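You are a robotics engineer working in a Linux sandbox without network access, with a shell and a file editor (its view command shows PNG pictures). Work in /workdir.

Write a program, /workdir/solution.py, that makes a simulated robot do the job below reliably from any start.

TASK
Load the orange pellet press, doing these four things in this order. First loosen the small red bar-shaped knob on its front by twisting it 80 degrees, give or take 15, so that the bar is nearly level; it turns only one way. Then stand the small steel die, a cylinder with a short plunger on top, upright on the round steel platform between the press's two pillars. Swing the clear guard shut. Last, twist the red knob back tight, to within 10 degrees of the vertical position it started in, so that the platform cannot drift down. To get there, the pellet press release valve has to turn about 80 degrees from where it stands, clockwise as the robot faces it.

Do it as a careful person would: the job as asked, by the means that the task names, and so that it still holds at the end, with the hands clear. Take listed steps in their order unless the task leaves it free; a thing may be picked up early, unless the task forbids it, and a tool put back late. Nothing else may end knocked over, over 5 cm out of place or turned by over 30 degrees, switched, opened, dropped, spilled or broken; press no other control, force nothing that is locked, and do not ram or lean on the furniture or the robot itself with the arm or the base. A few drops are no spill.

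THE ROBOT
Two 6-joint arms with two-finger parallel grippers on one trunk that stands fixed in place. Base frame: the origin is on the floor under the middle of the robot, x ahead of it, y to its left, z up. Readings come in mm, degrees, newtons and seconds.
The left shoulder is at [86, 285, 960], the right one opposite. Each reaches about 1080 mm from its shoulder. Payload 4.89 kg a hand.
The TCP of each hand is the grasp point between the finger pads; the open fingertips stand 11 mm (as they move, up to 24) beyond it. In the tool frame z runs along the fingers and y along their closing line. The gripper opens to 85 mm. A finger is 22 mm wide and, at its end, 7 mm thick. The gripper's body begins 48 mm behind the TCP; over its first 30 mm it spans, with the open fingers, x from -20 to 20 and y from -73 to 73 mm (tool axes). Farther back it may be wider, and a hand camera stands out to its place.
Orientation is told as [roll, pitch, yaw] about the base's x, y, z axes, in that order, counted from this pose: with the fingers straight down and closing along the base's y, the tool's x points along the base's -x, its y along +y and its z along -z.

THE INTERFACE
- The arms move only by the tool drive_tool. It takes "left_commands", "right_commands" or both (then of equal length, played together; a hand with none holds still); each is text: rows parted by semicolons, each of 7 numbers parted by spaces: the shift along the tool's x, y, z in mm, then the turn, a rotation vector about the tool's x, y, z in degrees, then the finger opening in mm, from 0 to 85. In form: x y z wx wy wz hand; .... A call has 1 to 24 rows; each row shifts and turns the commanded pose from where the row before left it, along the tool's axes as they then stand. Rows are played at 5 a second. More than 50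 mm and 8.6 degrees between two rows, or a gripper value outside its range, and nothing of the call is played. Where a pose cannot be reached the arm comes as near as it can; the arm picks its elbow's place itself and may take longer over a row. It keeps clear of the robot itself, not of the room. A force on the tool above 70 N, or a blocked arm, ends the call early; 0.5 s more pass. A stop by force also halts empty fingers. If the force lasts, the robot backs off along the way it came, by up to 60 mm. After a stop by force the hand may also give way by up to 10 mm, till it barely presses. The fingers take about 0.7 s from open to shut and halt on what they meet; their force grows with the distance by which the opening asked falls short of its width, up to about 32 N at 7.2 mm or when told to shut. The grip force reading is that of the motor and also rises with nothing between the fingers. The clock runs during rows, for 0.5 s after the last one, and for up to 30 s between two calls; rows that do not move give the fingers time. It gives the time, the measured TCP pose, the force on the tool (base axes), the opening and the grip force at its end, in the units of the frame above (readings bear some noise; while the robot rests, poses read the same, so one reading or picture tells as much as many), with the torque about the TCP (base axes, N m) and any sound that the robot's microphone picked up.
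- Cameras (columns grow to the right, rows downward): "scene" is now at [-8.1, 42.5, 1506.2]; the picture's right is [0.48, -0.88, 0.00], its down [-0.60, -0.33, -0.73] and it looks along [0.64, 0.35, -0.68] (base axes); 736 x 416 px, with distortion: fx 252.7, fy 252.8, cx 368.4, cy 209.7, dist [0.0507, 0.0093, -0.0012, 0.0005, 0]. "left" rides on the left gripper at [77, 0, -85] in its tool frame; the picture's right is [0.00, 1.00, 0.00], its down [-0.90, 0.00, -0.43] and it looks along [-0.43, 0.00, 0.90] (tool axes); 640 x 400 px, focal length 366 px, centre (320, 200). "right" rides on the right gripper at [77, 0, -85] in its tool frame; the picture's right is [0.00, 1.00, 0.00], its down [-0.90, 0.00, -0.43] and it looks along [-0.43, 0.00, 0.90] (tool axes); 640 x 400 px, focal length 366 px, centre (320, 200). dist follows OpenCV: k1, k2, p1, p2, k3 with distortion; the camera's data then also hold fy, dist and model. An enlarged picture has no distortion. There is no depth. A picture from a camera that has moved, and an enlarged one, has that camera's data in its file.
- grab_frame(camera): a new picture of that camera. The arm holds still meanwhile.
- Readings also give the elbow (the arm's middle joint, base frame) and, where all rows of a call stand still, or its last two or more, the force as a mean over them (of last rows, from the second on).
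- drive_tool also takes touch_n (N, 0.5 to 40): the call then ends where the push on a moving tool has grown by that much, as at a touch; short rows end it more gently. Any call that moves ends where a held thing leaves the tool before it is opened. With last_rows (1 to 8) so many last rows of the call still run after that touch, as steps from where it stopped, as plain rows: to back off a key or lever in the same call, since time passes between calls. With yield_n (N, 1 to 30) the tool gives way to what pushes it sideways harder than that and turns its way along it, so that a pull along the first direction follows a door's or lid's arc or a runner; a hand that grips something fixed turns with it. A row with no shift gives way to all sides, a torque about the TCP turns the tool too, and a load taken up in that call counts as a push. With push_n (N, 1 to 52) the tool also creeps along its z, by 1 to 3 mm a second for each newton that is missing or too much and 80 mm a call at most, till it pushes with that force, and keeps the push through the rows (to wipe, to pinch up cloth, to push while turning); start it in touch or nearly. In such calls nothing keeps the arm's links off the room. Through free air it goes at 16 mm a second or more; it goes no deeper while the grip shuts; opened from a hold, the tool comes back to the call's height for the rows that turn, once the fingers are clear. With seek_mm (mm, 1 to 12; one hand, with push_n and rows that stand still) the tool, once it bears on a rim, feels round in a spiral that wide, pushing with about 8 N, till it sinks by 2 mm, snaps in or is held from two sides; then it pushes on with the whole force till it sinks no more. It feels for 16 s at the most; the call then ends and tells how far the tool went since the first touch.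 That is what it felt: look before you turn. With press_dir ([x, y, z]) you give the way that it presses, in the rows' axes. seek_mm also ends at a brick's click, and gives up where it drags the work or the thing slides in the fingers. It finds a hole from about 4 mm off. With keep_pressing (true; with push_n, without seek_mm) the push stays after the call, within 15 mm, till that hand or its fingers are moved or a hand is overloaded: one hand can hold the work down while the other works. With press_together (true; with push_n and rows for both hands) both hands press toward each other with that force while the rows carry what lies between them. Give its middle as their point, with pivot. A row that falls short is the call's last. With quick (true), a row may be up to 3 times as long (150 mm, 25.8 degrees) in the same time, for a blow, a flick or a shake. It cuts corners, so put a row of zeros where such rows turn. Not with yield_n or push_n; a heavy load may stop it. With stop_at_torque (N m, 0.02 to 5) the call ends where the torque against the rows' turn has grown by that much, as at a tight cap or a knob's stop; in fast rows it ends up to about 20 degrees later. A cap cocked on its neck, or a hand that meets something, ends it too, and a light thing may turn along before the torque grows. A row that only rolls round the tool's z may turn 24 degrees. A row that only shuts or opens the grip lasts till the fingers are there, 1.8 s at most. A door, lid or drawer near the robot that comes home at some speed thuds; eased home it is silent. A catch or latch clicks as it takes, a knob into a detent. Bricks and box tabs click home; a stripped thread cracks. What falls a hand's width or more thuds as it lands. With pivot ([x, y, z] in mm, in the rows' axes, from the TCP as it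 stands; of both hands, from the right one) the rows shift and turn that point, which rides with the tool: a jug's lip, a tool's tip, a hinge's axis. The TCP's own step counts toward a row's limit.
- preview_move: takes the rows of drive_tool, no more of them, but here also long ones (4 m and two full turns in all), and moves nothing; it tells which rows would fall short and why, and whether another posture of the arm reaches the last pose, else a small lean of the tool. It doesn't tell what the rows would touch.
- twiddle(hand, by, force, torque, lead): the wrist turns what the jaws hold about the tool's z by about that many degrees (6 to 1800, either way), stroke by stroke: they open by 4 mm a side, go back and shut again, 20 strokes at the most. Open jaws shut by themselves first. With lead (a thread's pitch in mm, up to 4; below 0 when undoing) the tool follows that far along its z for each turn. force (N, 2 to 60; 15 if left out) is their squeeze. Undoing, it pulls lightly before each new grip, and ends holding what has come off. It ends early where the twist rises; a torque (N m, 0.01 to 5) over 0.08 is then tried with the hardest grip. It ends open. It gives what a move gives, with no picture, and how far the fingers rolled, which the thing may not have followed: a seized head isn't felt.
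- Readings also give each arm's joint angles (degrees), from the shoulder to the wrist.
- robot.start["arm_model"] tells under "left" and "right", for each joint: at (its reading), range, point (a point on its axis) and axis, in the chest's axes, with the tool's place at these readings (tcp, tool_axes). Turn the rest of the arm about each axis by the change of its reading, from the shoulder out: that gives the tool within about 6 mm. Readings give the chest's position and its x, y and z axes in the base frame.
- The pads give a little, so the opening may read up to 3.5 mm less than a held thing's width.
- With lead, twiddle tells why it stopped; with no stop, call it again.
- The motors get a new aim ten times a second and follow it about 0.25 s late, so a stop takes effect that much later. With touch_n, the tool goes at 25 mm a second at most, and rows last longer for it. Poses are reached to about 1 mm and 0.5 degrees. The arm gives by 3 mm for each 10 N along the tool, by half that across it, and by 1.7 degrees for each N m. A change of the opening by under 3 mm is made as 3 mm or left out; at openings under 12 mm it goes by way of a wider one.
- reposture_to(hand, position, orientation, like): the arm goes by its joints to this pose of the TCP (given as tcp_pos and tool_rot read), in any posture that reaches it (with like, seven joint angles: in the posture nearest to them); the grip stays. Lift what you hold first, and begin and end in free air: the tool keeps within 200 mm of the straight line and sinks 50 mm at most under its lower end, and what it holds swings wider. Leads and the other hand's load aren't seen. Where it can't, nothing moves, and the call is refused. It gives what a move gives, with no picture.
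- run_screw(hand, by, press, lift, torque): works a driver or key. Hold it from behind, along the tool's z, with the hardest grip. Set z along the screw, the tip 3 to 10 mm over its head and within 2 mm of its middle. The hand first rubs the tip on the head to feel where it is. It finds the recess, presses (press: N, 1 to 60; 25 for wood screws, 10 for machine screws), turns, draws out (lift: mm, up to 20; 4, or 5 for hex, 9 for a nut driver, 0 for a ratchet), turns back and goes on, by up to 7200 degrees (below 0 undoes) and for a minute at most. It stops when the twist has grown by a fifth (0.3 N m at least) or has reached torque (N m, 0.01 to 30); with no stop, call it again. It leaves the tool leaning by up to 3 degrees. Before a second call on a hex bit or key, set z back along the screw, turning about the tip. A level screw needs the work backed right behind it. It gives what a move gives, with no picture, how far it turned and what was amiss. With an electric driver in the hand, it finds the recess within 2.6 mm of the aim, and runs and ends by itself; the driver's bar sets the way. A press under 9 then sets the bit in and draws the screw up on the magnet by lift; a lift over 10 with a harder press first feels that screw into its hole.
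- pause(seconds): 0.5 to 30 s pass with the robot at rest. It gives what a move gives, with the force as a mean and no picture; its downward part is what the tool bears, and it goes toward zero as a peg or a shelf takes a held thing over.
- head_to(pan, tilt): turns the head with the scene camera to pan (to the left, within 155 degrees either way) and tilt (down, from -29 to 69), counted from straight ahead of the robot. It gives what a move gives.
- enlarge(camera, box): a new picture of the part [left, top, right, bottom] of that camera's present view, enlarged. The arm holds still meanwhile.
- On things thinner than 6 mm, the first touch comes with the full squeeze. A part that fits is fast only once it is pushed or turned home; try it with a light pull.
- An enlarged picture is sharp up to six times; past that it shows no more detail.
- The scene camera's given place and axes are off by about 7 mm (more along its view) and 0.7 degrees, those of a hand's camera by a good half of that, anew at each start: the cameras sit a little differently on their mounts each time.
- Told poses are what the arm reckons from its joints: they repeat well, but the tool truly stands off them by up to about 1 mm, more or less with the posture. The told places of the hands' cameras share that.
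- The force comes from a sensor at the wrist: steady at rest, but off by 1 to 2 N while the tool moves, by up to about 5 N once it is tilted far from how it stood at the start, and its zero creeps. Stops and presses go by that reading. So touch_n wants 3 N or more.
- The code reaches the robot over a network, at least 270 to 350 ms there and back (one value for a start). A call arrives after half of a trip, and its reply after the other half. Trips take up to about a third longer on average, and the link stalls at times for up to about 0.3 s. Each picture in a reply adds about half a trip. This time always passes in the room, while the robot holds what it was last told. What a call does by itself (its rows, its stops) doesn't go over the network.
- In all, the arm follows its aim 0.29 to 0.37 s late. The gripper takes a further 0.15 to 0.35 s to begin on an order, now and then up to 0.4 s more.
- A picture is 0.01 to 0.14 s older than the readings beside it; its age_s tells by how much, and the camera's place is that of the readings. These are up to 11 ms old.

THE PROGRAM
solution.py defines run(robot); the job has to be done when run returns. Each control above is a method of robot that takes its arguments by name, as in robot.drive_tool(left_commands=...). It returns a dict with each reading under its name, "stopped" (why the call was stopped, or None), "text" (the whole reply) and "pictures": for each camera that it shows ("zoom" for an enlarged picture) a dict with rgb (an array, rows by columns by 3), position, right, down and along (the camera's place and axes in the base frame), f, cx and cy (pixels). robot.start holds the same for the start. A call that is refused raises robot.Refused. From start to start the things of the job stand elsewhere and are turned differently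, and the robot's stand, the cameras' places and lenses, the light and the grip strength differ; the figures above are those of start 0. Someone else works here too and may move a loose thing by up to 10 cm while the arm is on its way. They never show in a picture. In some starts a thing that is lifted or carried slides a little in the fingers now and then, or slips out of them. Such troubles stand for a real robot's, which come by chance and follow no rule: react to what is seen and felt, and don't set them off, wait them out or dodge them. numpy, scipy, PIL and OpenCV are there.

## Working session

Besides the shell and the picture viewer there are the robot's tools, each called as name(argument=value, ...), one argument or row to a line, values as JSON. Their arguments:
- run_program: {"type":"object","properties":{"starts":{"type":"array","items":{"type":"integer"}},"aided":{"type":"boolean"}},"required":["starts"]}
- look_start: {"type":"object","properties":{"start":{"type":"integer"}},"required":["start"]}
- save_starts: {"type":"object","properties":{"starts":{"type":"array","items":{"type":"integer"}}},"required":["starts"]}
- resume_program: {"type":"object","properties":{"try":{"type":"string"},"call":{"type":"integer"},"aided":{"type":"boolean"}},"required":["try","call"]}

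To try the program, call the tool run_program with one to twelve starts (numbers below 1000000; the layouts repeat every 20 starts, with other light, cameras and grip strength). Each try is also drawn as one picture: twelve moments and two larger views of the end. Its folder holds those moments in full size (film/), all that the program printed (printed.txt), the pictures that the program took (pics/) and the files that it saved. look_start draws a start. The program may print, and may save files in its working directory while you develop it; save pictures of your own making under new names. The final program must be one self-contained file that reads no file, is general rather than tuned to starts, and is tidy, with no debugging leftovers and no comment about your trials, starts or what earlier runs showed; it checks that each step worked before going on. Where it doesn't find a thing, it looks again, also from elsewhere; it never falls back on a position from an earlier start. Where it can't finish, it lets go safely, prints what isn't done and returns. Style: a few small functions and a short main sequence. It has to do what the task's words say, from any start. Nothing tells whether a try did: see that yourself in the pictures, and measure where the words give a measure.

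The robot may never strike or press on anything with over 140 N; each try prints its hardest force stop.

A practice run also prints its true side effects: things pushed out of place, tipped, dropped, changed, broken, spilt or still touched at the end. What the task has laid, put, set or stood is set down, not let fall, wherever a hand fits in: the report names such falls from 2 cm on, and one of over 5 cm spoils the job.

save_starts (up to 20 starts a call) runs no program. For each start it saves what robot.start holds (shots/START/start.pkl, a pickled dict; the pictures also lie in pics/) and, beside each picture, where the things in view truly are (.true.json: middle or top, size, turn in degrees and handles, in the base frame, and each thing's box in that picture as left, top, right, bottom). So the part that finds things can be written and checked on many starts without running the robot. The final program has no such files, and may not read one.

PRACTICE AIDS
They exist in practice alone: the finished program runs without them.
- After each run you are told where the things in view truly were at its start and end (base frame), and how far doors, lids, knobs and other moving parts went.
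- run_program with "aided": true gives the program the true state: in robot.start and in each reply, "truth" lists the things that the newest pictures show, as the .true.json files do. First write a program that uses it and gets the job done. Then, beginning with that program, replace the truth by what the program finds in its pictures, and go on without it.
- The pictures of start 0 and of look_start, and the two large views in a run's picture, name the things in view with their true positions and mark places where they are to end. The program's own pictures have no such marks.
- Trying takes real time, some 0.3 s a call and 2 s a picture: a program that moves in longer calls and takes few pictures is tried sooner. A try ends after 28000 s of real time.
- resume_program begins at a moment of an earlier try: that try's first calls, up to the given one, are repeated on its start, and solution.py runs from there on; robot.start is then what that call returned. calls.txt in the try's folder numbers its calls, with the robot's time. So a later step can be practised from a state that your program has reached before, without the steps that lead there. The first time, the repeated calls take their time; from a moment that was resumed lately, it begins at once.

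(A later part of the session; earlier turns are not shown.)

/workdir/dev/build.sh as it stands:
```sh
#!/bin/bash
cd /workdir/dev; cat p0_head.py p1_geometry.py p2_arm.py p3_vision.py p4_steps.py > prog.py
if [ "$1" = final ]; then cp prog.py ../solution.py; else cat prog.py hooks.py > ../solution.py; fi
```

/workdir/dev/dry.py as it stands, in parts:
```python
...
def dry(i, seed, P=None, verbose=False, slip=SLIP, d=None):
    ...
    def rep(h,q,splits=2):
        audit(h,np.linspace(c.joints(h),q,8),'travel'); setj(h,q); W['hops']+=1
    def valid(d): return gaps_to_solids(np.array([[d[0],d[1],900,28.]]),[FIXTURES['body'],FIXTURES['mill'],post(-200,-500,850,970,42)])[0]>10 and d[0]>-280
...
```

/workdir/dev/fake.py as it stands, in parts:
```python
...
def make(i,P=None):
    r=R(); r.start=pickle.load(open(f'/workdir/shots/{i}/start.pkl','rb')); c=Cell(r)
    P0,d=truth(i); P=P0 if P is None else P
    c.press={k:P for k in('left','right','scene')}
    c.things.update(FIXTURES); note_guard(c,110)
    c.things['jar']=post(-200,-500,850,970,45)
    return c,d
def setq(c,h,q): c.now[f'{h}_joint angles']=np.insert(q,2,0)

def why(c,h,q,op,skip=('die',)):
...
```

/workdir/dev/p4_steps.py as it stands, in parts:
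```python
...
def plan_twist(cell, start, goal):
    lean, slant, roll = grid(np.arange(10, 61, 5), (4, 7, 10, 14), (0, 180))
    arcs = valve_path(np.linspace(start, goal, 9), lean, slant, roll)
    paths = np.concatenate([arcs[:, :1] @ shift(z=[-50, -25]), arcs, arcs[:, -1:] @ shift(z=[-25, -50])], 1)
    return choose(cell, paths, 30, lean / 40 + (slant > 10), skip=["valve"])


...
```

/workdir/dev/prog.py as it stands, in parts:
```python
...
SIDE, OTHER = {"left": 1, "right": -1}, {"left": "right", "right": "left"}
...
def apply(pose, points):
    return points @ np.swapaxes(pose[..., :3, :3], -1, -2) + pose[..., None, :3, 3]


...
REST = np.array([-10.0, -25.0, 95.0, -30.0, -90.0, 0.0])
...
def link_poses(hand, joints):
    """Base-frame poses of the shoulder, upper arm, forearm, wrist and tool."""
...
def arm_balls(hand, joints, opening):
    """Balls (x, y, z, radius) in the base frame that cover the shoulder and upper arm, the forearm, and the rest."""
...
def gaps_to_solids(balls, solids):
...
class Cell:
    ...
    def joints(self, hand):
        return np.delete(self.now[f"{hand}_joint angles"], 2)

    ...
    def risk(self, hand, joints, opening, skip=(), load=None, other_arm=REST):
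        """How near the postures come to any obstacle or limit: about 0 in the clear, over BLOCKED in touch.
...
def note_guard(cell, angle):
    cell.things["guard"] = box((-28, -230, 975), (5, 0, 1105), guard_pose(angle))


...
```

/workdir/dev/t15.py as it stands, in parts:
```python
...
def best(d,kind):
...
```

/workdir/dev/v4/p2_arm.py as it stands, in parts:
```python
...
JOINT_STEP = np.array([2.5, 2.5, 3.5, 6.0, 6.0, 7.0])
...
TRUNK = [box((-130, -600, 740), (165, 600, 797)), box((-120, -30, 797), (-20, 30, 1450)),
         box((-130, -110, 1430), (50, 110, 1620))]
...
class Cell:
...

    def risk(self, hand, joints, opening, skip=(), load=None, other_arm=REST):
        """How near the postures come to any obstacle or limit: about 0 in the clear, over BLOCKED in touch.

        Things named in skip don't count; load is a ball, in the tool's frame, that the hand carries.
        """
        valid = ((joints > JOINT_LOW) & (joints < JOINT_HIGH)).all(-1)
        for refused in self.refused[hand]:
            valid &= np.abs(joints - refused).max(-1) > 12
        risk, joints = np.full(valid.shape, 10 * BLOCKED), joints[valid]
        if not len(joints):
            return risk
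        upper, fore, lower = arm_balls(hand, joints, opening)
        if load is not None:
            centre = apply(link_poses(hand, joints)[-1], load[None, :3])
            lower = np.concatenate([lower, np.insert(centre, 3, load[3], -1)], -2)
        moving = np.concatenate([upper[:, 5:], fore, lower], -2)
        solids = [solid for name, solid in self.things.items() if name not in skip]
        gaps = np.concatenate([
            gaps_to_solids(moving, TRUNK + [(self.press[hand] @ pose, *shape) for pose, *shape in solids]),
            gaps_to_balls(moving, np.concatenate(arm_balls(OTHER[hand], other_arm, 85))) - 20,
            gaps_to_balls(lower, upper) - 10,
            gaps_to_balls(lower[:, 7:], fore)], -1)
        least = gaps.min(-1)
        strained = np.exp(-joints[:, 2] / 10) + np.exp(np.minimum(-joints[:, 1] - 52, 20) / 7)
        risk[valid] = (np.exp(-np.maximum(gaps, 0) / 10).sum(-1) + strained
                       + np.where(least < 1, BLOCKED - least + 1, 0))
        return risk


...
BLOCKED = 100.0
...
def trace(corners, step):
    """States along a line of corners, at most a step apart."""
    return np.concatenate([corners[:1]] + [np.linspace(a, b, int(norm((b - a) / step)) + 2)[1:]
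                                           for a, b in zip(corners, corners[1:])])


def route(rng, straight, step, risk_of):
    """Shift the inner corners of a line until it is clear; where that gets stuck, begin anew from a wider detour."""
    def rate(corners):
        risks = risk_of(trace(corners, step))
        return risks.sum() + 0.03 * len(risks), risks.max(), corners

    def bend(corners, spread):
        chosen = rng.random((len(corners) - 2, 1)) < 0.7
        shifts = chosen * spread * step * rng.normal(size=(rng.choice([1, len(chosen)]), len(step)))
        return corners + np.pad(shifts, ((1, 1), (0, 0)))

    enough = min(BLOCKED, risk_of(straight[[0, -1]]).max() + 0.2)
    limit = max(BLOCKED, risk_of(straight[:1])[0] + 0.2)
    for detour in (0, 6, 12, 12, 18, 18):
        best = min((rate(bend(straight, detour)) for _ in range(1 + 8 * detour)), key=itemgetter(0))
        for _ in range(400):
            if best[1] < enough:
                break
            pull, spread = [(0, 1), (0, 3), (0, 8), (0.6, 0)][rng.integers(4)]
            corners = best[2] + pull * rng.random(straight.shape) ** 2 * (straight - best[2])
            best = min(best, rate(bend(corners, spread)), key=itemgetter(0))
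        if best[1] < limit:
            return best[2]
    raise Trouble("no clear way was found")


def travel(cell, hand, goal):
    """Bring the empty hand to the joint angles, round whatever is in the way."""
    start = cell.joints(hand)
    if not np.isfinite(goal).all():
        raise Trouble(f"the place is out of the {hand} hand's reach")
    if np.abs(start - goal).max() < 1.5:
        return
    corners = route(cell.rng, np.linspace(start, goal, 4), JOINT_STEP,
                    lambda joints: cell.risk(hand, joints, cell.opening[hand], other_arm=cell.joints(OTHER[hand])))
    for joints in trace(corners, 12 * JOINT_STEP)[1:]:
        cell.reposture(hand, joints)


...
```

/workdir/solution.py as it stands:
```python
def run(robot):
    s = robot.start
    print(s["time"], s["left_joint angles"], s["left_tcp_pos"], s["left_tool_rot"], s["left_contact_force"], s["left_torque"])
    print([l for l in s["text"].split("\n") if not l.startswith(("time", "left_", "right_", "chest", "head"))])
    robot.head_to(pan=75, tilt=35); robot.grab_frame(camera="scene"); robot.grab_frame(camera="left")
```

```bash
cd /workdir/runs/030_start401 && for f in pics/242_left.json pics/263_left.json; do cat $f | tr -d ' \n' | cut -c1-300; echo; done; head -3 calls.txt
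```

```text
{"position":[4.0,661.9,1284.3],"right":[0.256,-0.9666,-0.0043],"down":[-0.6713,-0.1746,-0.7203],"along":[0.6955,0.1873,-0.6936],"f":366.4,"cx":320.0,"cy":200.0,"age_s":0.049}

{"position":[284.5,523.8,1115.2],"right":[0.9659,-0.2587,0.0045],"down":[-0.2192,-0.8275,-0.5169],"along":[0.1374,0.4983,-0.8561],"f":366.4,"cx":320.0,"cy":200.0,"age_s":0.025}

1 0.2 s grab_frame
2 2.0 s drive_tool
3 3.6 s drive_tool
```

```bash
cd /workdir/dev && ./build.sh final && export OMP_NUM_THREADS=1 && cat > t21.py <<'EOF'
from fake import *
c,d=make(1); note_guard(c,0); h='left'; setq(c,'right',REST); P=c.press[h]
q=np.array([-17.5,-5.9,136.1,26.2,-141.3,-33.1]); q0=np.array([-15.6,-29.2,127.8,53.5,-111.7,23.9])
print('stop',why(c,h,q,30,()),c.risk(h,q[None],30)); T=inv(P)@link_poses(h,q)[-1]; print(T.round(2).tolist())
up,fo,lo=arm_balls(h,q,30); L=apply(inv(P),lo[:,:3]); 
for n,s in c.things.items():
    g=gaps_to_solids(lo,[(P@s[0],*s[1:])])
    if g.min()<40: k=np.argsort(g)[:3]; print(n,[(int(i),round(float(g[i])),L[i].round().tolist()) for i in k])
setq(c,h,np.array([-150,-10,108,20,65,0.])); p=plan_twist(c,77,0); print(p.cost,p.flip,p.joints[0],why(c,h,p.joints[0],30,()))
for t in np.linspace(0,1,11): qq=q0+(p.joints[0]-q0)*t; print(qq.round(),why(c,h,qq,30,()))
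EOF
python t21.py; ls ../runs/034_start401/pics
```

```text
stop body/lo15:1 selffore/:19 guard/lo16:44 [2.1]
[[0.39, 0.2, 0.9, -149.6], [-0.59, -0.7, 0.41, -171.29], [0.71, -0.69, -0.15, 996.09], [0.0, 0.0, 0.0, 1.0]]
body [(15, 1, [-131.0, -172.0, 975.0]), (13, 11, [-125.0, -180.0, 985.0]), (19, 13, [-149.0, -183.0, 978.0])]
2.871314417099248 -1 [ -17.8    3.2  138.4   14.3 -152.9  -52.4] selffore/:-1 valve/lo14:24 bench/lo27:35
[ -16.  -29.  128.   54. -112.   24.] selffore/:41 lever/lo26:46 trunk/up9:83
[ -16.  -26.  129.   50. -116.   16.] lever/lo26:36 selffore/:38 trunk/up9:80
[ -16.  -23.  130.   46. -120.    9.] selffore/:36 lever/lo26:39 trunk/up9:80
[ -16.  -19.  131.   42. -124.    1.] lever/lo22:32 selffore/:36 trunk/up9:81
[ -16.  -16.  132.   38. -128.   -7.] lever/lo14:33 selffore/:36 trunk/up9:83
[ -17.  -13.  133.   34. -132.  -14.] selffore/:37 lever/lo14:51 guard/lo16:79
[ -17.  -10.  134.   30. -136.  -22.] selffore/:30 body/lo19:56 guard/lo16:58
[ -17.   -6.  135.   26. -141.  -30.] body/lo15:12 selffore/:21 guard/lo16:45
[ -17.   -3.  136.   22. -145.  -37.] body/lo13:7 selffore/:13 guard/lo14:47
[ -18.   -0.  137.   18. -149.  -45.] selffore/:5 valve/lo16:31 body/lo14:33
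[ -18.    3.  138.   14. -153.  -52.] selffore/:-1 valve/lo14:24 bench/lo27:35
262_scene.json
262_scene.png
263_left.json
263_left.png
```

View /workdir/runs/034_start401/film.png

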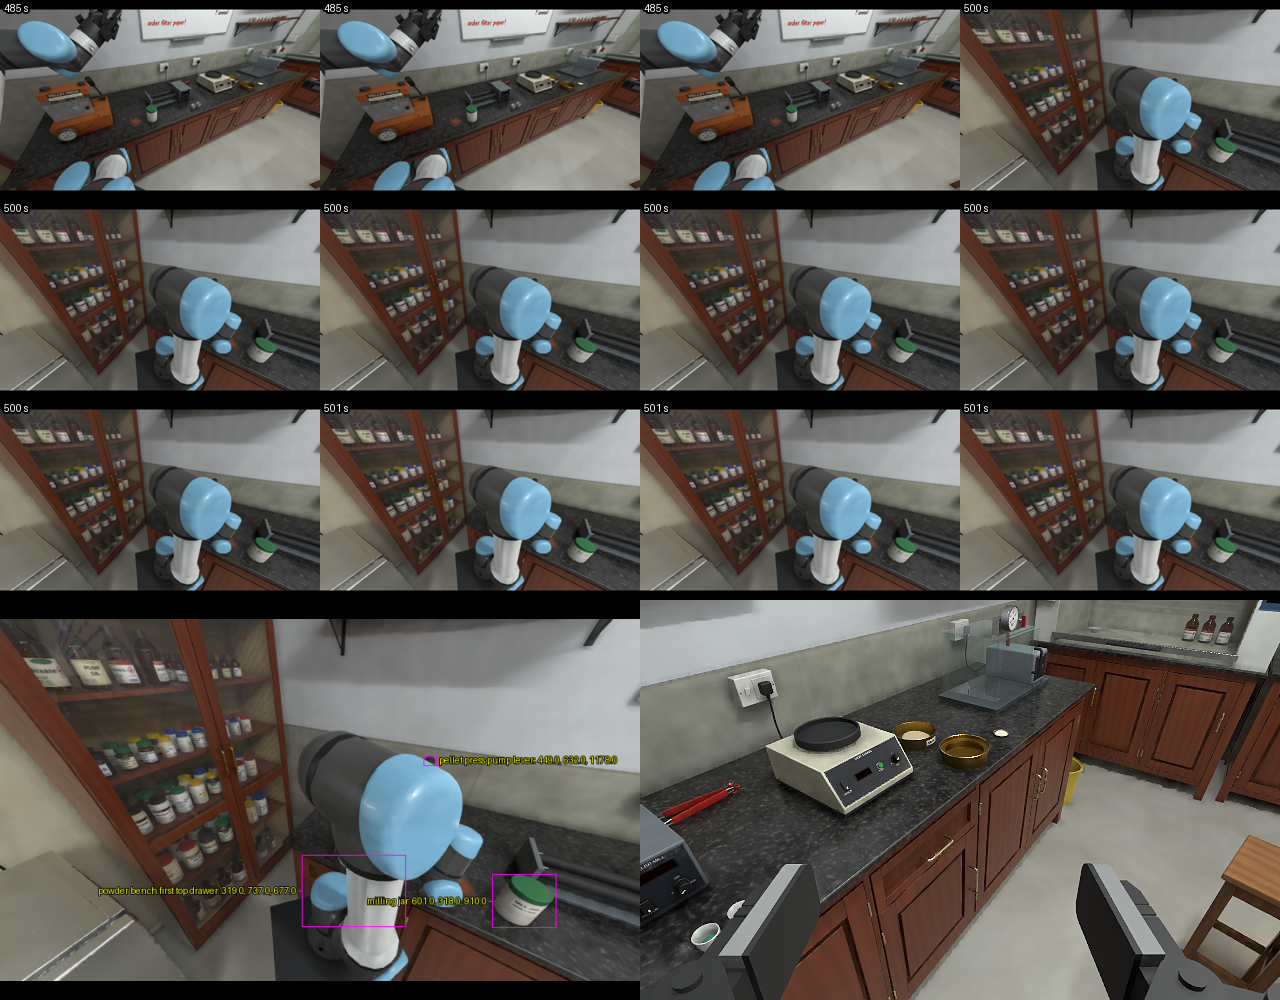

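```bash
cd /workdir/dev && export OMP_NUM_THREADS=1 && cat > t22.py <<'EOF'
"""finely sampled clearance of joint moves in dry runs"""
import dry, prog, sys, time
from fake import *
stats=[]
def travel(cell,hand,goal,orig=prog.travel):
    qs=[cell.joints(hand)]; rep=cell.reposture
    def r(h,q,splits=2): qs.append(q); rep(h,q)
    cell.reposture=r; t=time.time()
    try: orig(cell,hand,goal)
    except Trouble as e: print('   trouble',e,qs[0],goal); raise
    finally: cell.reposture=rep
    if len(qs)>1:
        q=trace(np.array(qs),JOINT_STEP/6); up,fo,lo=arm_balls(hand,q,cell.opening[hand])
        g=gaps_to_solids(np.concatenate([up[:,5:],fo,lo],1),TRUNK+[(cell.press[hand]@s[0],*s[1:]) for s in cell.things.values()]).min(1)
        stats.append((g.min(),min(g[0],g[-1]),len(qs)-1,time.time()-t))
prog.travel=travel
s0,s1=map(int,sys.argv[1].split(':'))
for seed in range(s0,s1):
    for i in map(int,sys.argv[2:]):
        n=len(stats); ok,m=dry.dry(i,seed*1000+i,slip=0); a=np.array(stats[n:])
        dips=a[a[:,0]<np.minimum(a[:,1]-2,22)]
        print(i,seed,'OK' if ok else 'BAD '+m[:150],'hops',int(a[:,2].sum()),'max',int(a[:,2].max()),f'cpu {a[:,3].sum():.0f}','least end',a[:,1].min().round(),'dips',dips[:,:2].round().tolist(),flush=True)
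EOF
(timeout 280 python t22.py 0:6 1 > /tmp/a.txt 2>&1 & timeout 280 python t22.py 0:1 0 2 3 4 5 6 12 > /tmp/b.txt 2>&1; wait); echo BEFORE; cat /tmp/a.txt /tmp/b.txt
python - <<'EOF'
s=open('p2_arm.py').read()
s=s.replace("def risk(self, hand, joints, opening, skip=(), load=None, other_arm=REST):","def risk(self, hand, joints, opening, skip=(), load=None, other_arm=REST, margin=0):")
s=s.replace('''        Things named in skip don't count; load is a ball, in the tool's frame, that the hand carries.
''','''        Things named in skip don't count; load is a ball, in the tool's frame, that the hand carries;
        margin is the extra room that each posture must leave to the solids.
''')
s=s.replace('''        solids = [solid for name, solid in self.things.items() if name not in skip]
        gaps = np.concatenate([
            gaps_to_solids(moving, TRUNK + [(self.press[hand] @ pose, *shape) for pose, *shape in solids]),
''','''        solids = [(self.press[hand] @ pose, *shape) for name, (pose, *shape) in self.things.items() if name not in skip]
        gaps = np.concatenate([
            gaps_to_solids(moving, TRUNK + solids) - np.broadcast_to(margin, valid.shape)[valid, None],
''')
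s=s.replace('''    """Bring the empty hand to the joint angles, round whatever is in the way."""
    start = cell.joints(hand)
''','''    """Bring the empty hand to the joint angles. Such moves are fast, so they give everything a wide berth."""
    def risk_of(joints):
        steps = np.arange(len(joints))
        margin = 6 * np.minimum(steps, steps[::-1]).clip(max=4)
        return cell.risk(hand, joints, cell.opening[hand], other_arm=cell.joints(OTHER[hand]), margin=margin)

    start = cell.joints(hand)
''')
s=s.replace('''    corners = route(cell.rng, np.linspace(start, goal, 4), JOINT_STEP,
                    lambda joints: cell.risk(hand, joints, cell.opening[hand], other_arm=cell.joints(OTHER[hand])))
''','''    corners = route(cell.rng, np.linspace(start, goal, 4), JOINT_STEP, risk_of)
''')
s=s.replace("            if best[1] < enough:\n","            if best[1] < enough and not detour:\n")
s=s.replace("enough = min(BLOCKED, risk_of(straight[[0, -1]]).max() + 0.2)","enough = min(1.5, risk_of(straight[[0, -1]]).max() + 0.2)")
open('p2_arm.py','w').write(s)
EOF
./build.sh final; (timeout 280 python t22.py 0:6 1 > /tmp/a.txt 2>&1 & timeout 280 python t22.py 0:1 0 2 3 4 5 6 12 > /tmp/b.txt 2>&1; wait); echo AFTER; cat /tmp/a.txt /tmp/b.txt
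```

```text
BEFORE
1 0 OK hops 66 max 9 cpu 1 least end 13.0 dips [[8.0, 24.0], [5.0, 13.0], [20.0, 38.0], [20.0, 24.0], [9.0, 27.0]]
1 1 OK hops 68 max 8 cpu 1 least end 15.0 dips [[21.0, 37.0], [10.0, 24.0], [19.0, 36.0], [21.0, 24.0], [18.0, 27.0]]
1 2 OK hops 72 max 11 cpu 1 least end 14.0 dips [[5.0, 24.0], [7.0, 14.0], [12.0, 39.0], [7.0, 24.0]]
1 3 OK hops 77 max 10 cpu 2 least end 12.0 dips [[22.0, 68.0], [6.0, 24.0], [18.0, 38.0], [9.0, 24.0], [9.0, 27.0]]
1 4 OK hops 75 max 14 cpu 2 least end 15.0 dips [[20.0, 41.0], [15.0, 24.0], [20.0, 35.0], [17.0, 27.0]]
1 5 OK hops 72 max 8 cpu 1 least end 14.0 dips [[18.0, 37.0], [19.0, 33.0], [8.0, 24.0], [7.0, 27.0]]
0 0 OK hops 59 max 6 cpu 0 least end 21.0 dips []
2 0 OK hops 75 max 8 cpu 1 least end 21.0 dips [[15.0, 21.0], [13.0, 25.0]]
3 0 OK hops 58 max 8 cpu 0 least end 13.0 dips [[9.0, 16.0]]
4 0 OK hops 66 max 7 cpu 1 least end 21.0 dips []
5 0 OK hops 71 max 8 cpu 0 least end 6.0 dips []
6 0 OK hops 55 max 8 cpu 0 least end 21.0 dips [[21.0, 49.0]]
12 0 OK hops 59 max 8 cpu 0 least end 13.0 dips [[16.0, 23.0], [9.0, 30.0]]
AFTER
1 0 OK hops 78 max 10 cpu 6 least end 13.0 dips []
1 1 OK hops 77 max 10 cpu 6 least end 15.0 dips []
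1 2 OK hops 71 max 8 cpu 8 least end 14.0 dips []
1 3 OK hops 85 max 12 cpu 4 least end 12.0 dips []
1 4 OK hops 77 max 9 cpu 6 least end 15.0 dips [[18.0, 35.0]]
1 5 OK hops 85 max 9 cpu 6 least end 14.0 dips []
0 0 OK hops 59 max 6 cpu 0 least end 21.0 dips []
2 0 OK hops 76 max 8 cpu 1 least end 21.0 dips []
3 0 OK hops 59 max 7 cpu 4 least end 13.0 dips []
4 0 OK hops 68 max 8 cpu 0 least end 21.0 dips []
5 0 OK hops 69 max 7 cpu 0 least end 6.0 dips []
6 0 OK hops 58 max 8 cpu 0 least end 21.0 dips []
12 0 OK hops 60 max 7 cpu 0 least end 13.0 dips []
```

```bash
cd /workdir/dev && export OMP_NUM_THREADS=1 && ./build.sh final && awk 'length>120{print FILENAME": "FNR": "length}' ../solution.py; md5sum ../solution.py; mkdir -p v5 && cp p*.py v5/; LIE=0.15 nohup python dry.py 4:7 $(seq 0 19) > /tmp/dry_all.txt 2>&1 &
sleep 1; echo started
```

```text
dcf7332a431f016f0e10691a0d946ec1  ../solution.py
started
```

run_program(
  starts=[412,413,414,415,416,417,418,419,421,441,461,422],
)

```text
start 412: the program ran to its end; ended at 315 s after 160 calls; force stops 0; side effects: none; picture: runs/035_start412/film.png
truly, at the start (base frame, mm): pellet press release valve middle [599.0, 240.0, 910.0], turned to 0.0 degrees (shut 0.0, open 90.0); filled pellet die middle [680.0, -106.0, 872.0], turned -118.0 degrees; pellet press ram top [750.0, 300.0, 998.0], turned -90.0 degrees; pellet press guard middle [570.0, 453.0, 1040.0], turned to 110.0 degrees (shut 0.0, open 110.0); pellet press pump lever middle [664.0, 130.0, 1178.0], turned to -0.0 degrees (shut 0.0, open 32.0); milling jar middle [550.0, -200.0, 910.0], turned -90.0 degrees; die plunger middle [680.0, -106.0, 907.0], slid to 0.0 (shut 0.0, open 4.0); pellet press gauge needle middle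 [592.0, 364.0, 909.0], turned to -0.0 degrees (shut 0.0, open 245.0)
truly, at the end (base frame, mm): pellet press release valve middle [599.0, 240.0, 910.0], turned to 0.9 degrees (shut 0.0, open 90.0); filled pellet die middle [750.0, 301.0, 1020.0], turned -65.0 degrees; pellet press ram top [750.0, 300.0, 998.0], turned -90.0 degrees; pellet press guard middle [678.0, 298.0, 1040.0], turned to 0.0 degrees (shut 0.0, open 110.0); pellet press pump lever middle [664.0, 130.0, 1178.0], turned to -0.0 degrees (shut 0.0, open 32.0); die plunger middle [750.0, 301.0, 1055.0], slid to 0.1 (shut 0.0, open 4.0); pellet press gauge needle middle [592.0, 364.0, 910.0], turned to -0.0 degrees (shut 0.0, open 245.0); pellet press ram middle [750.0, 300.0, 985.0], slid to -0.0 (shut 0.0, open 16.0)
truly, parts that move: pellet press release valve turns from 0 (shut) to 90 (open) degrees: 0 at the start, 0 to 79 on the way, 0.9 at the end; pellet press guard turns from 0 (shut) to 110 (open) degrees: 110 at the start, 0 to 110 on the way, 0 at the end; pellet press pump lever turns from 0 (shut) to 32 (open) degrees: -0 at the start, -0 to -0 on the way, -0 at the end; die plunger slides from 0 (shut) to 4 (open) mm: 0 at the start, 0 to 0.1 on the way, 0.1 at the end; pellet press gauge needle turns from 0 (shut) to 245 (open) degrees: -0 at the start, -0 to -0 on the way, -0 at the end; pellet press ram slides from 0 (shut) to 16 (open) mm: -0 at the start, -0 to -0 on the way, -0 at the end; powder bench first top drawer slides from 0 (shut) to 370 (open) mm: 0 at the start, 0 to 0 on the way, 0 at the end; powder bench first upper drawer slides from 0 (shut) to 370 (open) mm: 0 at the start, 0 to 0 on the way, 0 at the end
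The press is loaded.

start 413: the program ran to its end; ended at 270 s after 141 calls; force stops 0; side effects: none; picture: runs/035_start413/film.png
truly, at the start (base frame, mm): pellet press release valve middle [749.0, 90.0, 910.0], turned to 0.0 degrees (shut 0.0, open 90.0); filled pellet die middle [956.0, -127.0, 872.0], turned 145.0 degrees; pellet press ram top [900.0, 150.0, 998.0], turned -90.0 degrees; pellet press guard middle [720.0, 303.0, 1040.0], turned to 110.0 degrees (shut 0.0, open 110.0); pellet press pump lever middle [814.0, -20.0, 1178.0], turned to -0.0 degrees (shut 0.0, open 32.0)
truly, at the end (base frame, mm): pellet press release valve middle [749.0, 90.0, 910.0], turned to 1.3 degrees (shut 0.0, open 90.0); filled pellet die middle [900.0, 149.0, 1020.0], turned 151.0 degrees; pellet press ram top [900.0, 150.0, 998.0], turned -90.0 degrees; pellet press guard middle [828.0, 148.0, 1040.0], turned to 0.0 degrees (shut 0.0, open 110.0)
truly, parts that move: pellet press release valve turns from 0 (shut) to 90 (open) degrees: 0 at the start, 0 to 78.8 on the way, 1.3 at the end; pellet press guard turns from 0 (shut) to 110 (open) degrees: 110 at the start, 0 to 110 on the way, 0 at the end; pellet press pump lever turns from 0 (shut) to 32 (open) degrees: -0 at the start, -0 to -0 on the way, -0 at the end; pellet press gauge needle turns from 0 (shut) to 245 (open) degrees: -0 at the start, -0 to -0 on the way, -0 at the end; pellet press ram slides from 0 (shut) to 16 (open) mm: -0 at the start, -0 to -0 on the way, -0 at the end; powder bench first top drawer slides from 0 (shut) to 370 (open) mm: 0 at the start, 0 to 0 on the way, 0 at the end; die plunger slides from 0 (shut) to 4 (open) mm: 0 at the start,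 0 to 0.2 on the way, 0.2 at the end; powder bench first upper drawer slides from 0 (shut) to 370 (open) mm: 0 at the start, 0 to 0 on the way, 0 at the end
Looking for the die again: the left hand was stopped: stopped in row 6 (left hand): the held thing left the tool; the commanded pose is now the measured one
The press is loaded.

start 414: the program ran to its end; ended at 224 s after 114 calls; force stops 0; side effects: none; picture: runs/035_start414/film.png
truly, at the start (base frame, mm): pellet press release valve middle [749.0, 190.0, 910.0], turned to 0.0 degrees (shut 0.0, open 90.0); filled pellet die middle [776.0, -135.0, 872.0], turned 96.0 degrees; pellet press ram top [900.0, 250.0, 998.0], turned -90.0 degrees; pellet press guard middle [720.0, 403.0, 1040.0], turned to 110.0 degrees (shut 0.0, open 110.0)
truly, at the end (base frame, mm): pellet press release valve middle [749.0, 190.0, 910.0], turned to 1.2 degrees (shut 0.0, open 90.0); filled pellet die middle [900.0, 251.0, 1020.0], turned 106.0 degrees; pellet press ram top [900.0, 250.0, 998.0], turned -90.0 degrees; pellet press guard middle [828.0, 248.0, 1040.0], turned to 0.0 degrees (shut 0.0, open 110.0)
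truly, parts that move: pellet press release valve turns from 0 (shut) to 90 (open) degrees: 0 at the start, 0 to 79.1 on the way, 1.2 at the end; pellet press guard turns from 0 (shut) to 110 (open) degrees: 110 at the start, 0 to 110 on the way, 0 at the end; pellet press pump lever turns from 0 (shut) to 32 (open) degrees: -0 at the start, -0 to -0 on the way, -0 at the end; pellet press gauge needle turns from 0 (shut) to 245 (open) degrees: -0 at the start, -0 to -0 on the way, -0 at the end; pellet press ram slides from 0 (shut) to 16 (open) mm: -0 at the start, -0 to -0 on the way, -0 at the end; die plunger slides from 0 (shut) to 4 (open) mm: 0 at the start, 0 to 0.1 on the way, 0.1 at the end; powder bench first top drawer slides from 0 (shut) to 370 (open) mm: 0 at the start, 0 to 0 on the way, 0 at the end; powder bench first upper drawer slides from 0 (shut) to 370 (open) mm: 0 at the start, 0 to 0 on the way, 0 at the end
The press is loaded.

start 415: the program ran to its end; ended at 249 s after 121 calls; force stops 0; side effects: none; picture: runs/035_start415/film.png
truly, at the start (base frame, mm): pellet press release valve middle [749.0, 240.0, 910.0], turned to 0.0 degrees (shut 0.0, open 90.0); filled pellet die middle [839.0, -137.0, 872.0], turned -12.0 degrees; pellet press ram top [900.0, 300.0, 998.0], turned -90.0 degrees; pellet press guard middle [720.0, 453.0, 1040.0], turned to 110.0 degrees (shut 0.0, open 110.0); pellet press gauge needle middle [742.0, 364.0, 909.0], turned to -0.0 degrees (shut 0.0, open 245.0)
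truly, at the end (base frame, mm): pellet press release valve middle [749.0, 240.0, 910.0], turned to 0.8 degrees (shut 0.0, open 90.0); filled pellet die middle [900.0, 300.0, 1020.0], turned 46.0 degrees; pellet press ram top [900.0, 300.0, 998.0], turned -90.0 degrees; pellet press guard middle [828.0, 298.0, 1040.0], turned to 0.0 degrees (shut 0.0, open 110.0); pellet press pump lever middle [814.0, 130.0, 1178.0], turned to -0.0 degrees (shut 0.0, open 32.0)
truly, parts that move: pellet press release valve turns from 0 (shut) to 90 (open) degrees: 0 at the start, 0 to 79.2 on the way, 0.8 at the end; pellet press guard turns from 0 (shut) to 110 (open) degrees: 110 at the start, 0 to 110 on the way, 0 at the end; pellet press gauge needle turns from 0 (shut) to 245 (open) degrees: -0 at the start, -0 to -0 on the way, -0 at the end; pellet press pump lever turns from 0 (shut) to 32 (open) degrees: -0 at the start, -0 to -0 on the way, -0 at the end; pellet press ram slides from 0 (shut) to 16 (open) mm: -0 at the start, -0 to -0 on the way, -0 at the end; powder bench first top drawer slides from 0 (shut) to 370 (open) mm: 0 at the start, 0 to 0 on the way, 0 at the end; die plunger slides from 0 (shut) to 4 (open) mm: 0 at the start, 0 to 0.1 on the way, 0.1 at the end; powder bench first upper drawer slides from 0 (shut) to 370 (open) mm: 0 at the start, 0 to 0 on the way, 0 at the end
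The press is loaded.

start 416: the program ran to its end; ended at 259 s after 125 calls; force stops 0; side effects: none; picture: runs/035_start416/film.png
truly, at the start (base frame, mm): pellet press release valve middle [749.0, 190.0, 910.0], turned to 0.0 degrees (shut 0.0, open 90.0); filled pellet die middle [862.0, -17.0, 872.0], turned 160.0 degrees; pellet press ram top [900.0, 250.0, 998.0], turned -90.0 degrees; pellet press guard middle [720.0, 403.0, 1040.0], turned to 110.0 degrees (shut 0.0, open 110.0); pellet press gauge needle middle [742.0, 314.0, 909.0], turned to -0.0 degrees (shut 0.0, open 245.0); pellet press pump lever middle [814.0, 80.0, 1178.0], turned to -0.0 degrees (shut 0.0, open 32.0)
truly, at the end (base frame, mm): pellet press release valve middle [749.0, 190.0, 910.0], turned to 1.1 degrees (shut 0.0, open 90.0); filled pellet die middle [898.0, 249.0, 1020.0], turned 162.0 degrees; pellet press ram top [900.0, 250.0, 998.0], turned -90.0 degrees; pellet press guard middle [828.0, 248.0, 1040.0], turned to 0.0 degrees (shut 0.0, open 110.0)
truly, parts that move: pellet press release valve turns from 0 (shut) to 90 (open) degrees: 0 at the start, 0 to 79 on the way, 1.1 at the end; pellet press guard turns from 0 (shut) to 110 (open) degrees: 110 at the start, 0 to 110 on the way, 0 at the end; pellet press gauge needle turns from 0 (shut) to 245 (open) degrees: -0 at the start, -0 to -0 on the way, -0 at the end; pellet press pump lever turns from 0 (shut) to 32 (open) degrees: -0 at the start, -0 to -0 on the way, -0 at the end; pellet press ram slides from 0 (shut) to 16 (open) mm: -0 at the start, -0 to -0 on the way, -0 at the end; die plunger slides from 0 (shut) to 4 (open) mm: 0 at the start, 0 to 0.1 on the way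, 0.1 at the end; powder bench first top drawer slides from 0 (shut) to 370 (open) mm: 0 at the start, 0 to 0 on the way, 0 at the end; powder bench first upper drawer slides from 0 (shut) to 370 (open) mm: 0 at the start, 0 to 0 on the way, 0 at the end
Looking for the die again: the fingers shut to 0.0 mm, not on the die
The press is loaded.

start 417: the program ran to its end; ended at 267 s after 137 calls; force stops 0; side effects: none; picture: runs/035_start417/film.png
truly, at the start (base frame, mm): pellet press release valve middle [749.0, 190.0, 910.0], turned to 0.0 degrees (shut 0.0, open 90.0); filled pellet die middle [967.0, -30.0, 872.0], turned 173.0 degrees; pellet press ram top [900.0, 250.0, 998.0], turned -90.0 degrees; pellet press guard middle [720.0, 403.0, 1040.0], turned to 110.0 degrees (shut 0.0, open 110.0); pellet press gauge needle middle [742.0, 314.0, 909.0], turned to -0.0 degrees (shut 0.0, open 245.0); pellet press pump lever middle [814.0, 80.0, 1178.0], turned to -0.0 degrees (shut 0.0, open 32.0)
truly, at the end (base frame, mm): pellet press release valve middle [749.0, 190.0, 910.0], turned to 1.3 degrees (shut 0.0, open 90.0); filled pellet die middle [899.0, 251.0, 1020.0], turned -164.0 degrees; pellet press ram top [900.0, 250.0, 998.0], turned -90.0 degrees; pellet press guard middle [828.0, 248.0, 1040.0], turned to 0.0 degrees (shut 0.0, open 110.0)
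truly, parts that move: pellet press release valve turns from 0 (shut) to 90 (open) degrees: 0 at the start, 0 to 78.9 on the way, 1.3 at the end; pellet press guard turns from 0 (shut) to 110 (open) degrees: 110 at the start, 0 to 110 on the way, 0 at the end; pellet press gauge needle turns from 0 (shut) to 245 (open) degrees: -0 at the start, -0 to -0 on the way, -0 at the end; pellet press pump lever turns from 0 (shut) to 32 (open) degrees: -0 at the start, -0 to -0 on the way, -0 at the end; pellet press ram slides from 0 (shut) to 16 (open) mm: -0 at the start, -0 to -0 on the way, -0 at the end; powder bench first top drawer slides from 0 (shut) to 370 (open) mm: 0 at the start, 0 to 0 on the way, 0 at the end; die plunger slides from 0 (shut) to 4 (open) mm: 0 at the start, 0 to 0.4 on the way, 0.4 at the end; powder bench first upper drawer slides from 0 (shut) to 370 (open) mm: 0 at the start, 0 to 0 on the way, 0 at the end
Looking for the die again: the left hand was stopped: stopped in row 7 (left hand): the held thing left the tool; the commanded pose is now the measured one
The press is loaded.

start 418: the program ran to its end; ended at 306 s after 161 calls; force stops 0; side effects: none; picture: runs/035_start418/film.png
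truly, at the start (base frame, mm): pellet press release valve middle [799.0, 140.0, 910.0], turned to 0.0 degrees (shut 0.0, open 90.0); filled pellet die middle [980.0, -245.0, 872.0], turned -131.0 degrees; pellet press ram top [950.0, 200.0, 998.0], turned -90.0 degrees; pellet press guard middle [770.0, 353.0, 1040.0], turned to 110.0 degrees (shut 0.0, open 110.0); pellet press pump lever middle [864.0, 30.0, 1178.0], turned to -0.0 degrees (shut 0.0, open 32.0)
truly, at the end (base frame, mm): pellet press release valve middle [799.0, 140.0, 910.0], turned to 1.0 degrees (shut 0.0, open 90.0); filled pellet die middle [947.0, 202.0, 1020.0], turned -71.0 degrees; pellet press ram top [950.0, 200.0, 998.0], turned -90.0 degrees; pellet press guard middle [878.0, 198.0, 1040.0], turned to 0.0 degrees (shut 0.0, open 110.0)
truly, parts that move: pellet press release valve turns from 0 (shut) to 90 (open) degrees: 0 at the start, 0 to 79.3 on the way, 1 at the end; pellet press guard turns from 0 (shut) to 110 (open) degrees: 110 at the start, 0 to 110 on the way, 0 at the end; pellet press pump lever turns from 0 (shut) to 32 (open) degrees: -0 at the start, -0 to -0 on the way, -0 at the end; pellet press gauge needle turns from 0 (shut) to 245 (open) degrees: -0 at the start, -0 to -0 on the way, -0 at the end; pellet press ram slides from 0 (shut) to 16 (open) mm: -0 at the start, -0 to -0 on the way, -0 at the end; powder bench first top drawer slides from 0 (shut) to 370 (open) mm: 0 at the start, 0 to 0 on the way, 0 at the end; powder bench first upper drawer slides from 0 (shut) to 370 (open) mm: 0 at the start, 0 to 0 on the way, 0 at the end; die plunger slides from 0 (shut) to 4 (open) mm: 0 at the start, 0 to 0.9 on the way, 0.9 at the end
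Looking for the die again: the right hand was stopped: stopped in row 3 (right hand): the held thing left the tool; the commanded pose is now the measured one
The press is loaded.

start 419: the program ran to its end; ended at 268 s after 129 calls; force stops 0; side effects: none; picture: runs/035_start419/film.png
truly, at the start (base frame, mm): pellet press release valve middle [749.0, 240.0, 910.0], turned to 0.0 degrees (shut 0.0, open 90.0); filled pellet die middle [795.0, -27.0, 872.0], turned -35.0 degrees; pellet press ram top [900.0, 300.0, 998.0], turned -90.0 degrees; pellet press guard middle [720.0, 453.0, 1040.0], turned to 110.0 degrees (shut 0.0, open 110.0)
truly, at the end (base frame, mm): pellet press release valve middle [749.0, 240.0, 910.0], turned to 1.4 degrees (shut 0.0, open 90.0); filled pellet die middle [900.0, 299.0, 1020.0], turned -115.0 degrees; pellet press ram top [900.0, 300.0, 998.0], turned -90.0 degrees; pellet press guard middle [828.0, 298.0, 1040.0], turned to 0.0 degrees (shut 0.0, open 110.0); pellet press pump lever middle [814.0, 130.0, 1178.0], turned to -0.0 degrees (shut 0.0, open 32.0)
truly, parts that move: pellet press release valve turns from 0 (shut) to 90 (open) degrees: 0 at the start, 0 to 78.8 on the way, 1.4 at the end; pellet press guard turns from 0 (shut) to 110 (open) degrees: 110 at the start, 0 to 110 on the way, 0 at the end; pellet press pump lever turns from 0 (shut) to 32 (open) degrees: -0 at the start, -0 to -0 on the way, -0 at the end; pellet press gauge needle turns from 0 (shut) to 245 (open) degrees: -0 at the start, -0 to -0 on the way, -0 at the end; pellet press ram slides from 0 (shut) to 16 (open) mm: -0 at the start, -0 to -0 on the way, -0 at the end; die plunger slides from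 0 (shut) to 4 (open) mm: 0 at the start, 0 to 0.4 on the way, 0.4 at the end; powder bench first top drawer slides from 0 (shut) to 370 (open) mm: 0 at the start, 0 to 0 on the way, 0 at the end; powder bench first upper drawer slides from 0 (shut) to 370 (open) mm: 0 at the start, 0 to 0 on the way, 0 at the end
Looking for the die again: the left hand was stopped: stopped in row 7 (left hand): the held thing left the tool; the commanded pose is now the measured one
The press is loaded.

start 421: the program ran to its end; ended at 263 s after 132 calls; force stops 0; side effects: none; picture: runs/035_start421/film.png
truly, at the start (base frame, mm): pellet press release valve middle [325.0, 664.0, 910.0], turned to 0.0 degrees (shut 0.0, open 90.0); filled pellet die middle [671.0, 428.0, 872.0], turned 45.0 degrees; pellet press ram top [389.0, 813.0, 998.0], turned -45.0 degrees; pellet press guard middle [154.0, 794.0, 1040.0], turned to 110.0 degrees (shut 0.0, open 110.0); pellet press pump lever middle [449.0, 632.0, 1178.0], turned to -0.0 degrees (shut 0.0, open 32.0)
truly, at the end (base frame, mm): pellet press release valve middle [325.0, 664.0, 910.0], turned to 1.5 degrees (shut 0.0, open 90.0); filled pellet die middle [386.0, 814.0, 1020.0], turned 86.0 degrees; pellet press ram top [389.0, 813.0, 998.0], turned -45.0 degrees; pellet press guard middle [339.0, 761.0, 1040.0], turned to 0.0 degrees (shut 0.0, open 110.0); pellet press pump lever middle [449.0, 632.0, 1178.0], turned to -0.0 degrees (shut 0.0, open 32.0); milling jar middle [601.0, 318.0, 910.0], turned -45.0 degrees
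truly, parts that move: pellet press release valve turns from 0 (shut) to 90 (open) degrees: 0 at the start, 0 to 79.8 on the way, 1.5 at the end; pellet press guard turns from 0 (shut) to 110 (open) degrees: 110 at the start, 0 to 110 on the way, 0 at the end; pellet press pump lever turns from 0 (shut) to 32 (open) degrees: -0 at the start, -0 to -0 on the way, -0 at the end; pellet press ram slides from 0 (shut) to 16 (open) mm: -0 at the start, -0 to -0 on the way, -0 at the end; pellet press gauge needle turns from 0 (shut) to 245 (open) degrees: -0 at the start, -0 to -0 on the way, -0 at the end; powder bench first top drawer slides from 0 (shut) to 370 (open) mm: 0 at the start, 0 to 0 on the way, 0 at the end; die plunger slides from 0 (shut) to 4 (open) mm: 0 at the start, 0 to 0.1 on the way, 0.1 at the end; powder bench first upper drawer slides from 0 (shut) to 370 (open) mm: 0 at the start, 0 to 0 on the way, 0 at the end
The press is loaded.

start 441: the program ran to its end; ended at 324 s after 148 calls; force stops 0; side effects: none; picture: runs/035_start441/film.png
truly, at the start (base frame, mm): pellet press release valve middle [325.0, 664.0, 910.0], turned to 0.0 degrees (shut 0.0, open 90.0); filled pellet die middle [671.0, 428.0, 872.0], turned 45.0 degrees; pellet press ram top [389.0, 813.0, 998.0], turned -45.0 degrees; pellet press guard middle [154.0, 794.0, 1040.0], turned to 110.0 degrees (shut 0.0, open 110.0); pellet press pump lever middle [449.0, 632.0, 1178.0], turned to -0.0 degrees (shut 0.0, open 32.0); milling jar middle [601.0, 318.0, 910.0], turned -45.0 degrees
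truly, at the end (base frame, mm): pellet press release valve middle [325.0, 664.0, 910.0], turned to 1.5 degrees (shut 0.0, open 90.0); filled pellet die middle [387.0, 811.0, 1020.0], turned 92.0 degrees; pellet press ram top [389.0, 813.0, 998.0], turned -45.0 degrees; pellet press guard middle [339.0, 760.0, 1040.0], turned to 0.0 degrees (shut 0.0, open 110.0); pellet press pump lever middle [449.0, 632.0, 1178.0], turned to -0.0 degrees (shut 0.0, open 32.0); milling jar middle [601.0, 318.0, 910.0], turned -45.0 degrees
truly, parts that move: pellet press release valve turns from 0 (shut) to 90 (open) degrees: 0 at the start, 0 to 79.6 on the way, 1.5 at the end; pellet press guard turns from 0 (shut) to 110 (open) degrees: 110 at the start, 0 to 110 on the way, 0 at the end; pellet press pump lever turns from 0 (shut) to 32 (open) degrees: -0 at the start, -0 to -0 on the way, -0 at the end; pellet press ram slides from 0 (shut) to 16 (open) mm: -0 at the start, -0 to -0 on the way, -0 at the end; pellet press gauge needle turns from 0 (shut) to 245 (open) degrees: -0 at the start, -0 to -0 on the way, -0 at the end; powder bench first top drawer slides from 0 (shut) to 370 (open) mm: 0 at the start, 0 to 0 on the way, 0 at the end; die plunger slides from 0 (shut) to 4 (open) mm: 0 at the start, 0 to 0.3 on the way, 0.3 at the end; powder bench first upper drawer slides from 0 (shut) to 370 (open) mm: 0 at the start, 0 to 0 on the way, 0 at the end
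Looking for the die again: the left hand was stopped: stopped in row 10 (left hand): the held thing left the tool; the commanded pose is now the measured one
The press is loaded.

start 461: the program ran to its end; ended at 331 s after 157 calls; force stops 0; side effects: none; picture: runs/035_start461/film.png
truly, at the start (base frame, mm): pellet press release valve middle [325.0, 664.0, 910.0], turned to 0.0 degrees (shut 0.0, open 90.0); filled pellet die middle [671.0, 428.0, 872.0], turned 45.0 degrees; pellet press ram top [389.0, 813.0, 998.0], turned -45.0 degrees; pellet press guard middle [154.0, 794.0, 1040.0], turned to 110.0 degrees (shut 0.0, open 110.0); pellet press pump lever middle [449.0, 632.0, 1178.0], turned to -0.0 degrees (shut 0.0, open 32.0); milling jar middle [601.0, 318.0, 910.0], turned -45.0 degrees
truly, at the end (base frame, mm): pellet press release valve middle [325.0, 664.0, 910.0], turned to -0.0 degrees (shut 0.0, open 90.0); filled pellet die middle [388.0, 813.0, 1020.0], turned 86.0 degrees; pellet press ram top [389.0, 813.0, 998.0], turned -45.0 degrees; pellet press guard middle [339.0, 760.0, 1040.0], turned to 0.0 degrees (shut 0.0, open 110.0); pellet press pump lever middle [449.0, 632.0, 1178.0], turned to -0.0 degrees (shut 0.0, open 32.0); milling jar middle [601.0, 318.0, 910.0], turned -45.0 degrees
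truly, parts that move: pellet press release valve turns from 0 (shut) to 90 (open) degrees: 0 at the start, 0 to 82.4 on the way, -0 at the end; pellet press guard turns from 0 (shut) to 110 (open) degrees: 110 at the start, 0 to 110 on the way, 0 at the end; pellet press pump lever turns from 0 (shut) to 32 (open) degrees: -0 at the start, -0 to -0 on the way, -0 at the end; pellet press ram slides from 0 (shut) to 16 (open) mm: -0 at the start, -0 to -0 on the way, -0 at the end; pellet press gauge needle turns from 0 (shut) to 245 (open) degrees: -0 at the start, -0 to -0 on the way, -0 at the end; powder bench first top drawer slides from 0 (shut) to 370 (open) mm: 0 at the start, 0 to 0 on the way, 0 at the end; die plunger slides from 0 (shut) to 4 (open) mm: 0 at the start, 0 to 0.1 on the way, 0.1 at the end; powder bench first upper drawer slides from 0 (shut) to 370 (open) mm: 0 at the start, 0 to 0 on the way, 0 at the end
The press is loaded.

start 422: the program ran to its end; ended at 304 s after 141 calls; force stops 0; side effects: none; picture: runs/035_start422/film.png
truly, at the start (base frame, mm): pellet press release valve middle [599.0, 140.0, 910.0], turned to 0.0 degrees (shut 0.0, open 90.0); filled pellet die middle [654.0, -278.0, 872.0], turned 43.0 degrees; pellet press ram top [750.0, 200.0, 998.0], turned -90.0 degrees; pellet press guard middle [570.0, 353.0, 1040.0], turned to 110.0 degrees (shut 0.0, open 110.0); pellet press pump lever middle [664.0, 30.0, 1178.0], turned to -0.0 degrees (shut 0.0, open 32.0); pellet press gauge needle middle [592.0, 264.0, 909.0], turned to -0.0 degrees (shut 0.0, open 245.0)
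truly, at the end (base frame, mm): pellet press release valve middle [599.0, 140.0, 910.0], turned to 1.2 degrees (shut 0.0, open 90.0); filled pellet die middle [750.0, 199.0, 1020.0], turned 105.0 degrees; pellet press ram top [750.0, 200.0, 998.0], turned -90.0 degrees; pellet press guard middle [678.0, 198.0, 1040.0], turned to 0.0 degrees (shut 0.0, open 110.0); pellet press pump lever middle [664.0, 30.0, 1178.0], turned to -0.0 degrees (shut 0.0, open 32.0); die plunger middle [750.0, 199.0, 1055.0], slid to 0.1 (shut 0.0, open 4.0); milling jar middle [550.0, -300.0, 910.0], turned -90.0 degrees
truly, parts that move: pellet press release valve turns from 0 (shut) to 90 (open) degrees: 0 at the start, 0 to 79.1 on the way, 1.2 at the end; pellet press guard turns from 0 (shut) to 110 (open) degrees: 110 at the start, 0 to 110 on the way, 0 at the end; pellet press pump lever turns from 0 (shut) to 32 (open) degrees: -0 at the start, -0 to -0 on the way, -0 at the end; pellet press gauge needle turns from 0 (shut) to 245 (open) degrees: -0 at the start, -0 to -0 on the way, -0 at the end; pellet press ram slides from 0 (shut) to 16 (open) mm: -0 at the start, -0 to -0 on the way, -0 at the end; powder bench first top drawer slides from 0 (shut) to 370 (open) mm: 0 at the start, 0 to 0 on the way, 0 at the end; powder bench first upper drawer slides from 0 (shut) to 370 (open) mm: 0 at the start, 0 to 0 on the way, 0 at the end; die plunger slides from 0 (shut) to 4 (open) mm: 0 at the start, 0 to 0.1 on the way, 0.1 at the end
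The press is loaded.
```

```bash
cd /workdir; md5sum solution.py; wc -l solution.py; cat /tmp/dry_all.txt | tail -80; ls; ls tries 2>/dev/null | tail
```

```text
dcf7332a431f016f0e10691a0d946ec1  solution.py
1165 solution.py
BAD 0/4000 The press is loaded. die [  0.8  -1.6 998.    0.    0. ] worst (115.0, 'travel', 'die/lo16:-10 jar/lo3:20 bench/lo9:56') hops 65 slips 0 16s
BAD 8/4008 The press is loaded. die [ -0.3  -0.4 998.    0.    0. ] worst (108.6, 'travel', 'die/lo14:-4 bench/lo9:27 body/lo24:58') hops 64 slips 1 20s
dev
pics
runs
shots
solution.py
start0
```

```bash
cd /workdir; ps aux | grep -i python | head; ls runs | tail -20; ls dev; ls runs/* | tail -30
```

```text
agent     9542  0.0  0.0   4320  2792 ?        S    14:14   0:00 grep -i python
030_start408
030_start409
030_start410
030_start411
031_start401
032_start401
033_start401
034_start401
035_start412
035_start413
035_start414
035_start415
035_start416
035_start417
035_start418
035_start419
035_start421
035_start422
035_start441
035_start461
build.sh
dbg.py
dry.py
e1.py
e2.py
e3.py
fake.py
fit1.pkl
fit1.py
fitdev.py
geo.py
hooks.py
hooks_lay.py
hooks_probe.py
lib.py
mkprobe.py
mont.py
ov.py
p0_head.py
p1_geometry.py
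p2_arm.py
p3_vision.py
p4_steps.py
prog.py
show.py
t10.py
t11.py
t12.py
t13.py
t14.py
t15.py
t16.py
t17.py
t18.py
t19.py
t2.py
t20.py
t21.py
t22.py
t3.py
t4.py
t5.py
t6.py
t7.py
t8.py
t9.py
t_die.py
t_lie.py
t_map.py
t_move.py
t_plan.py
t_route.py
t_survey.py
t_val.py
t_why.py
v1
v2
v3
v4
v5
calls.txt
film
film.png
pics
printed.txt
solution.py

runs/035_start422:
calls.txt
film
film.png
pics
printed.txt
solution.py

runs/035_start441:
calls.txt
film
film.png
pics
printed.txt
solution.py

runs/035_start461:
calls.txt
film
film.png
pics
printed.txt
solution.py
```

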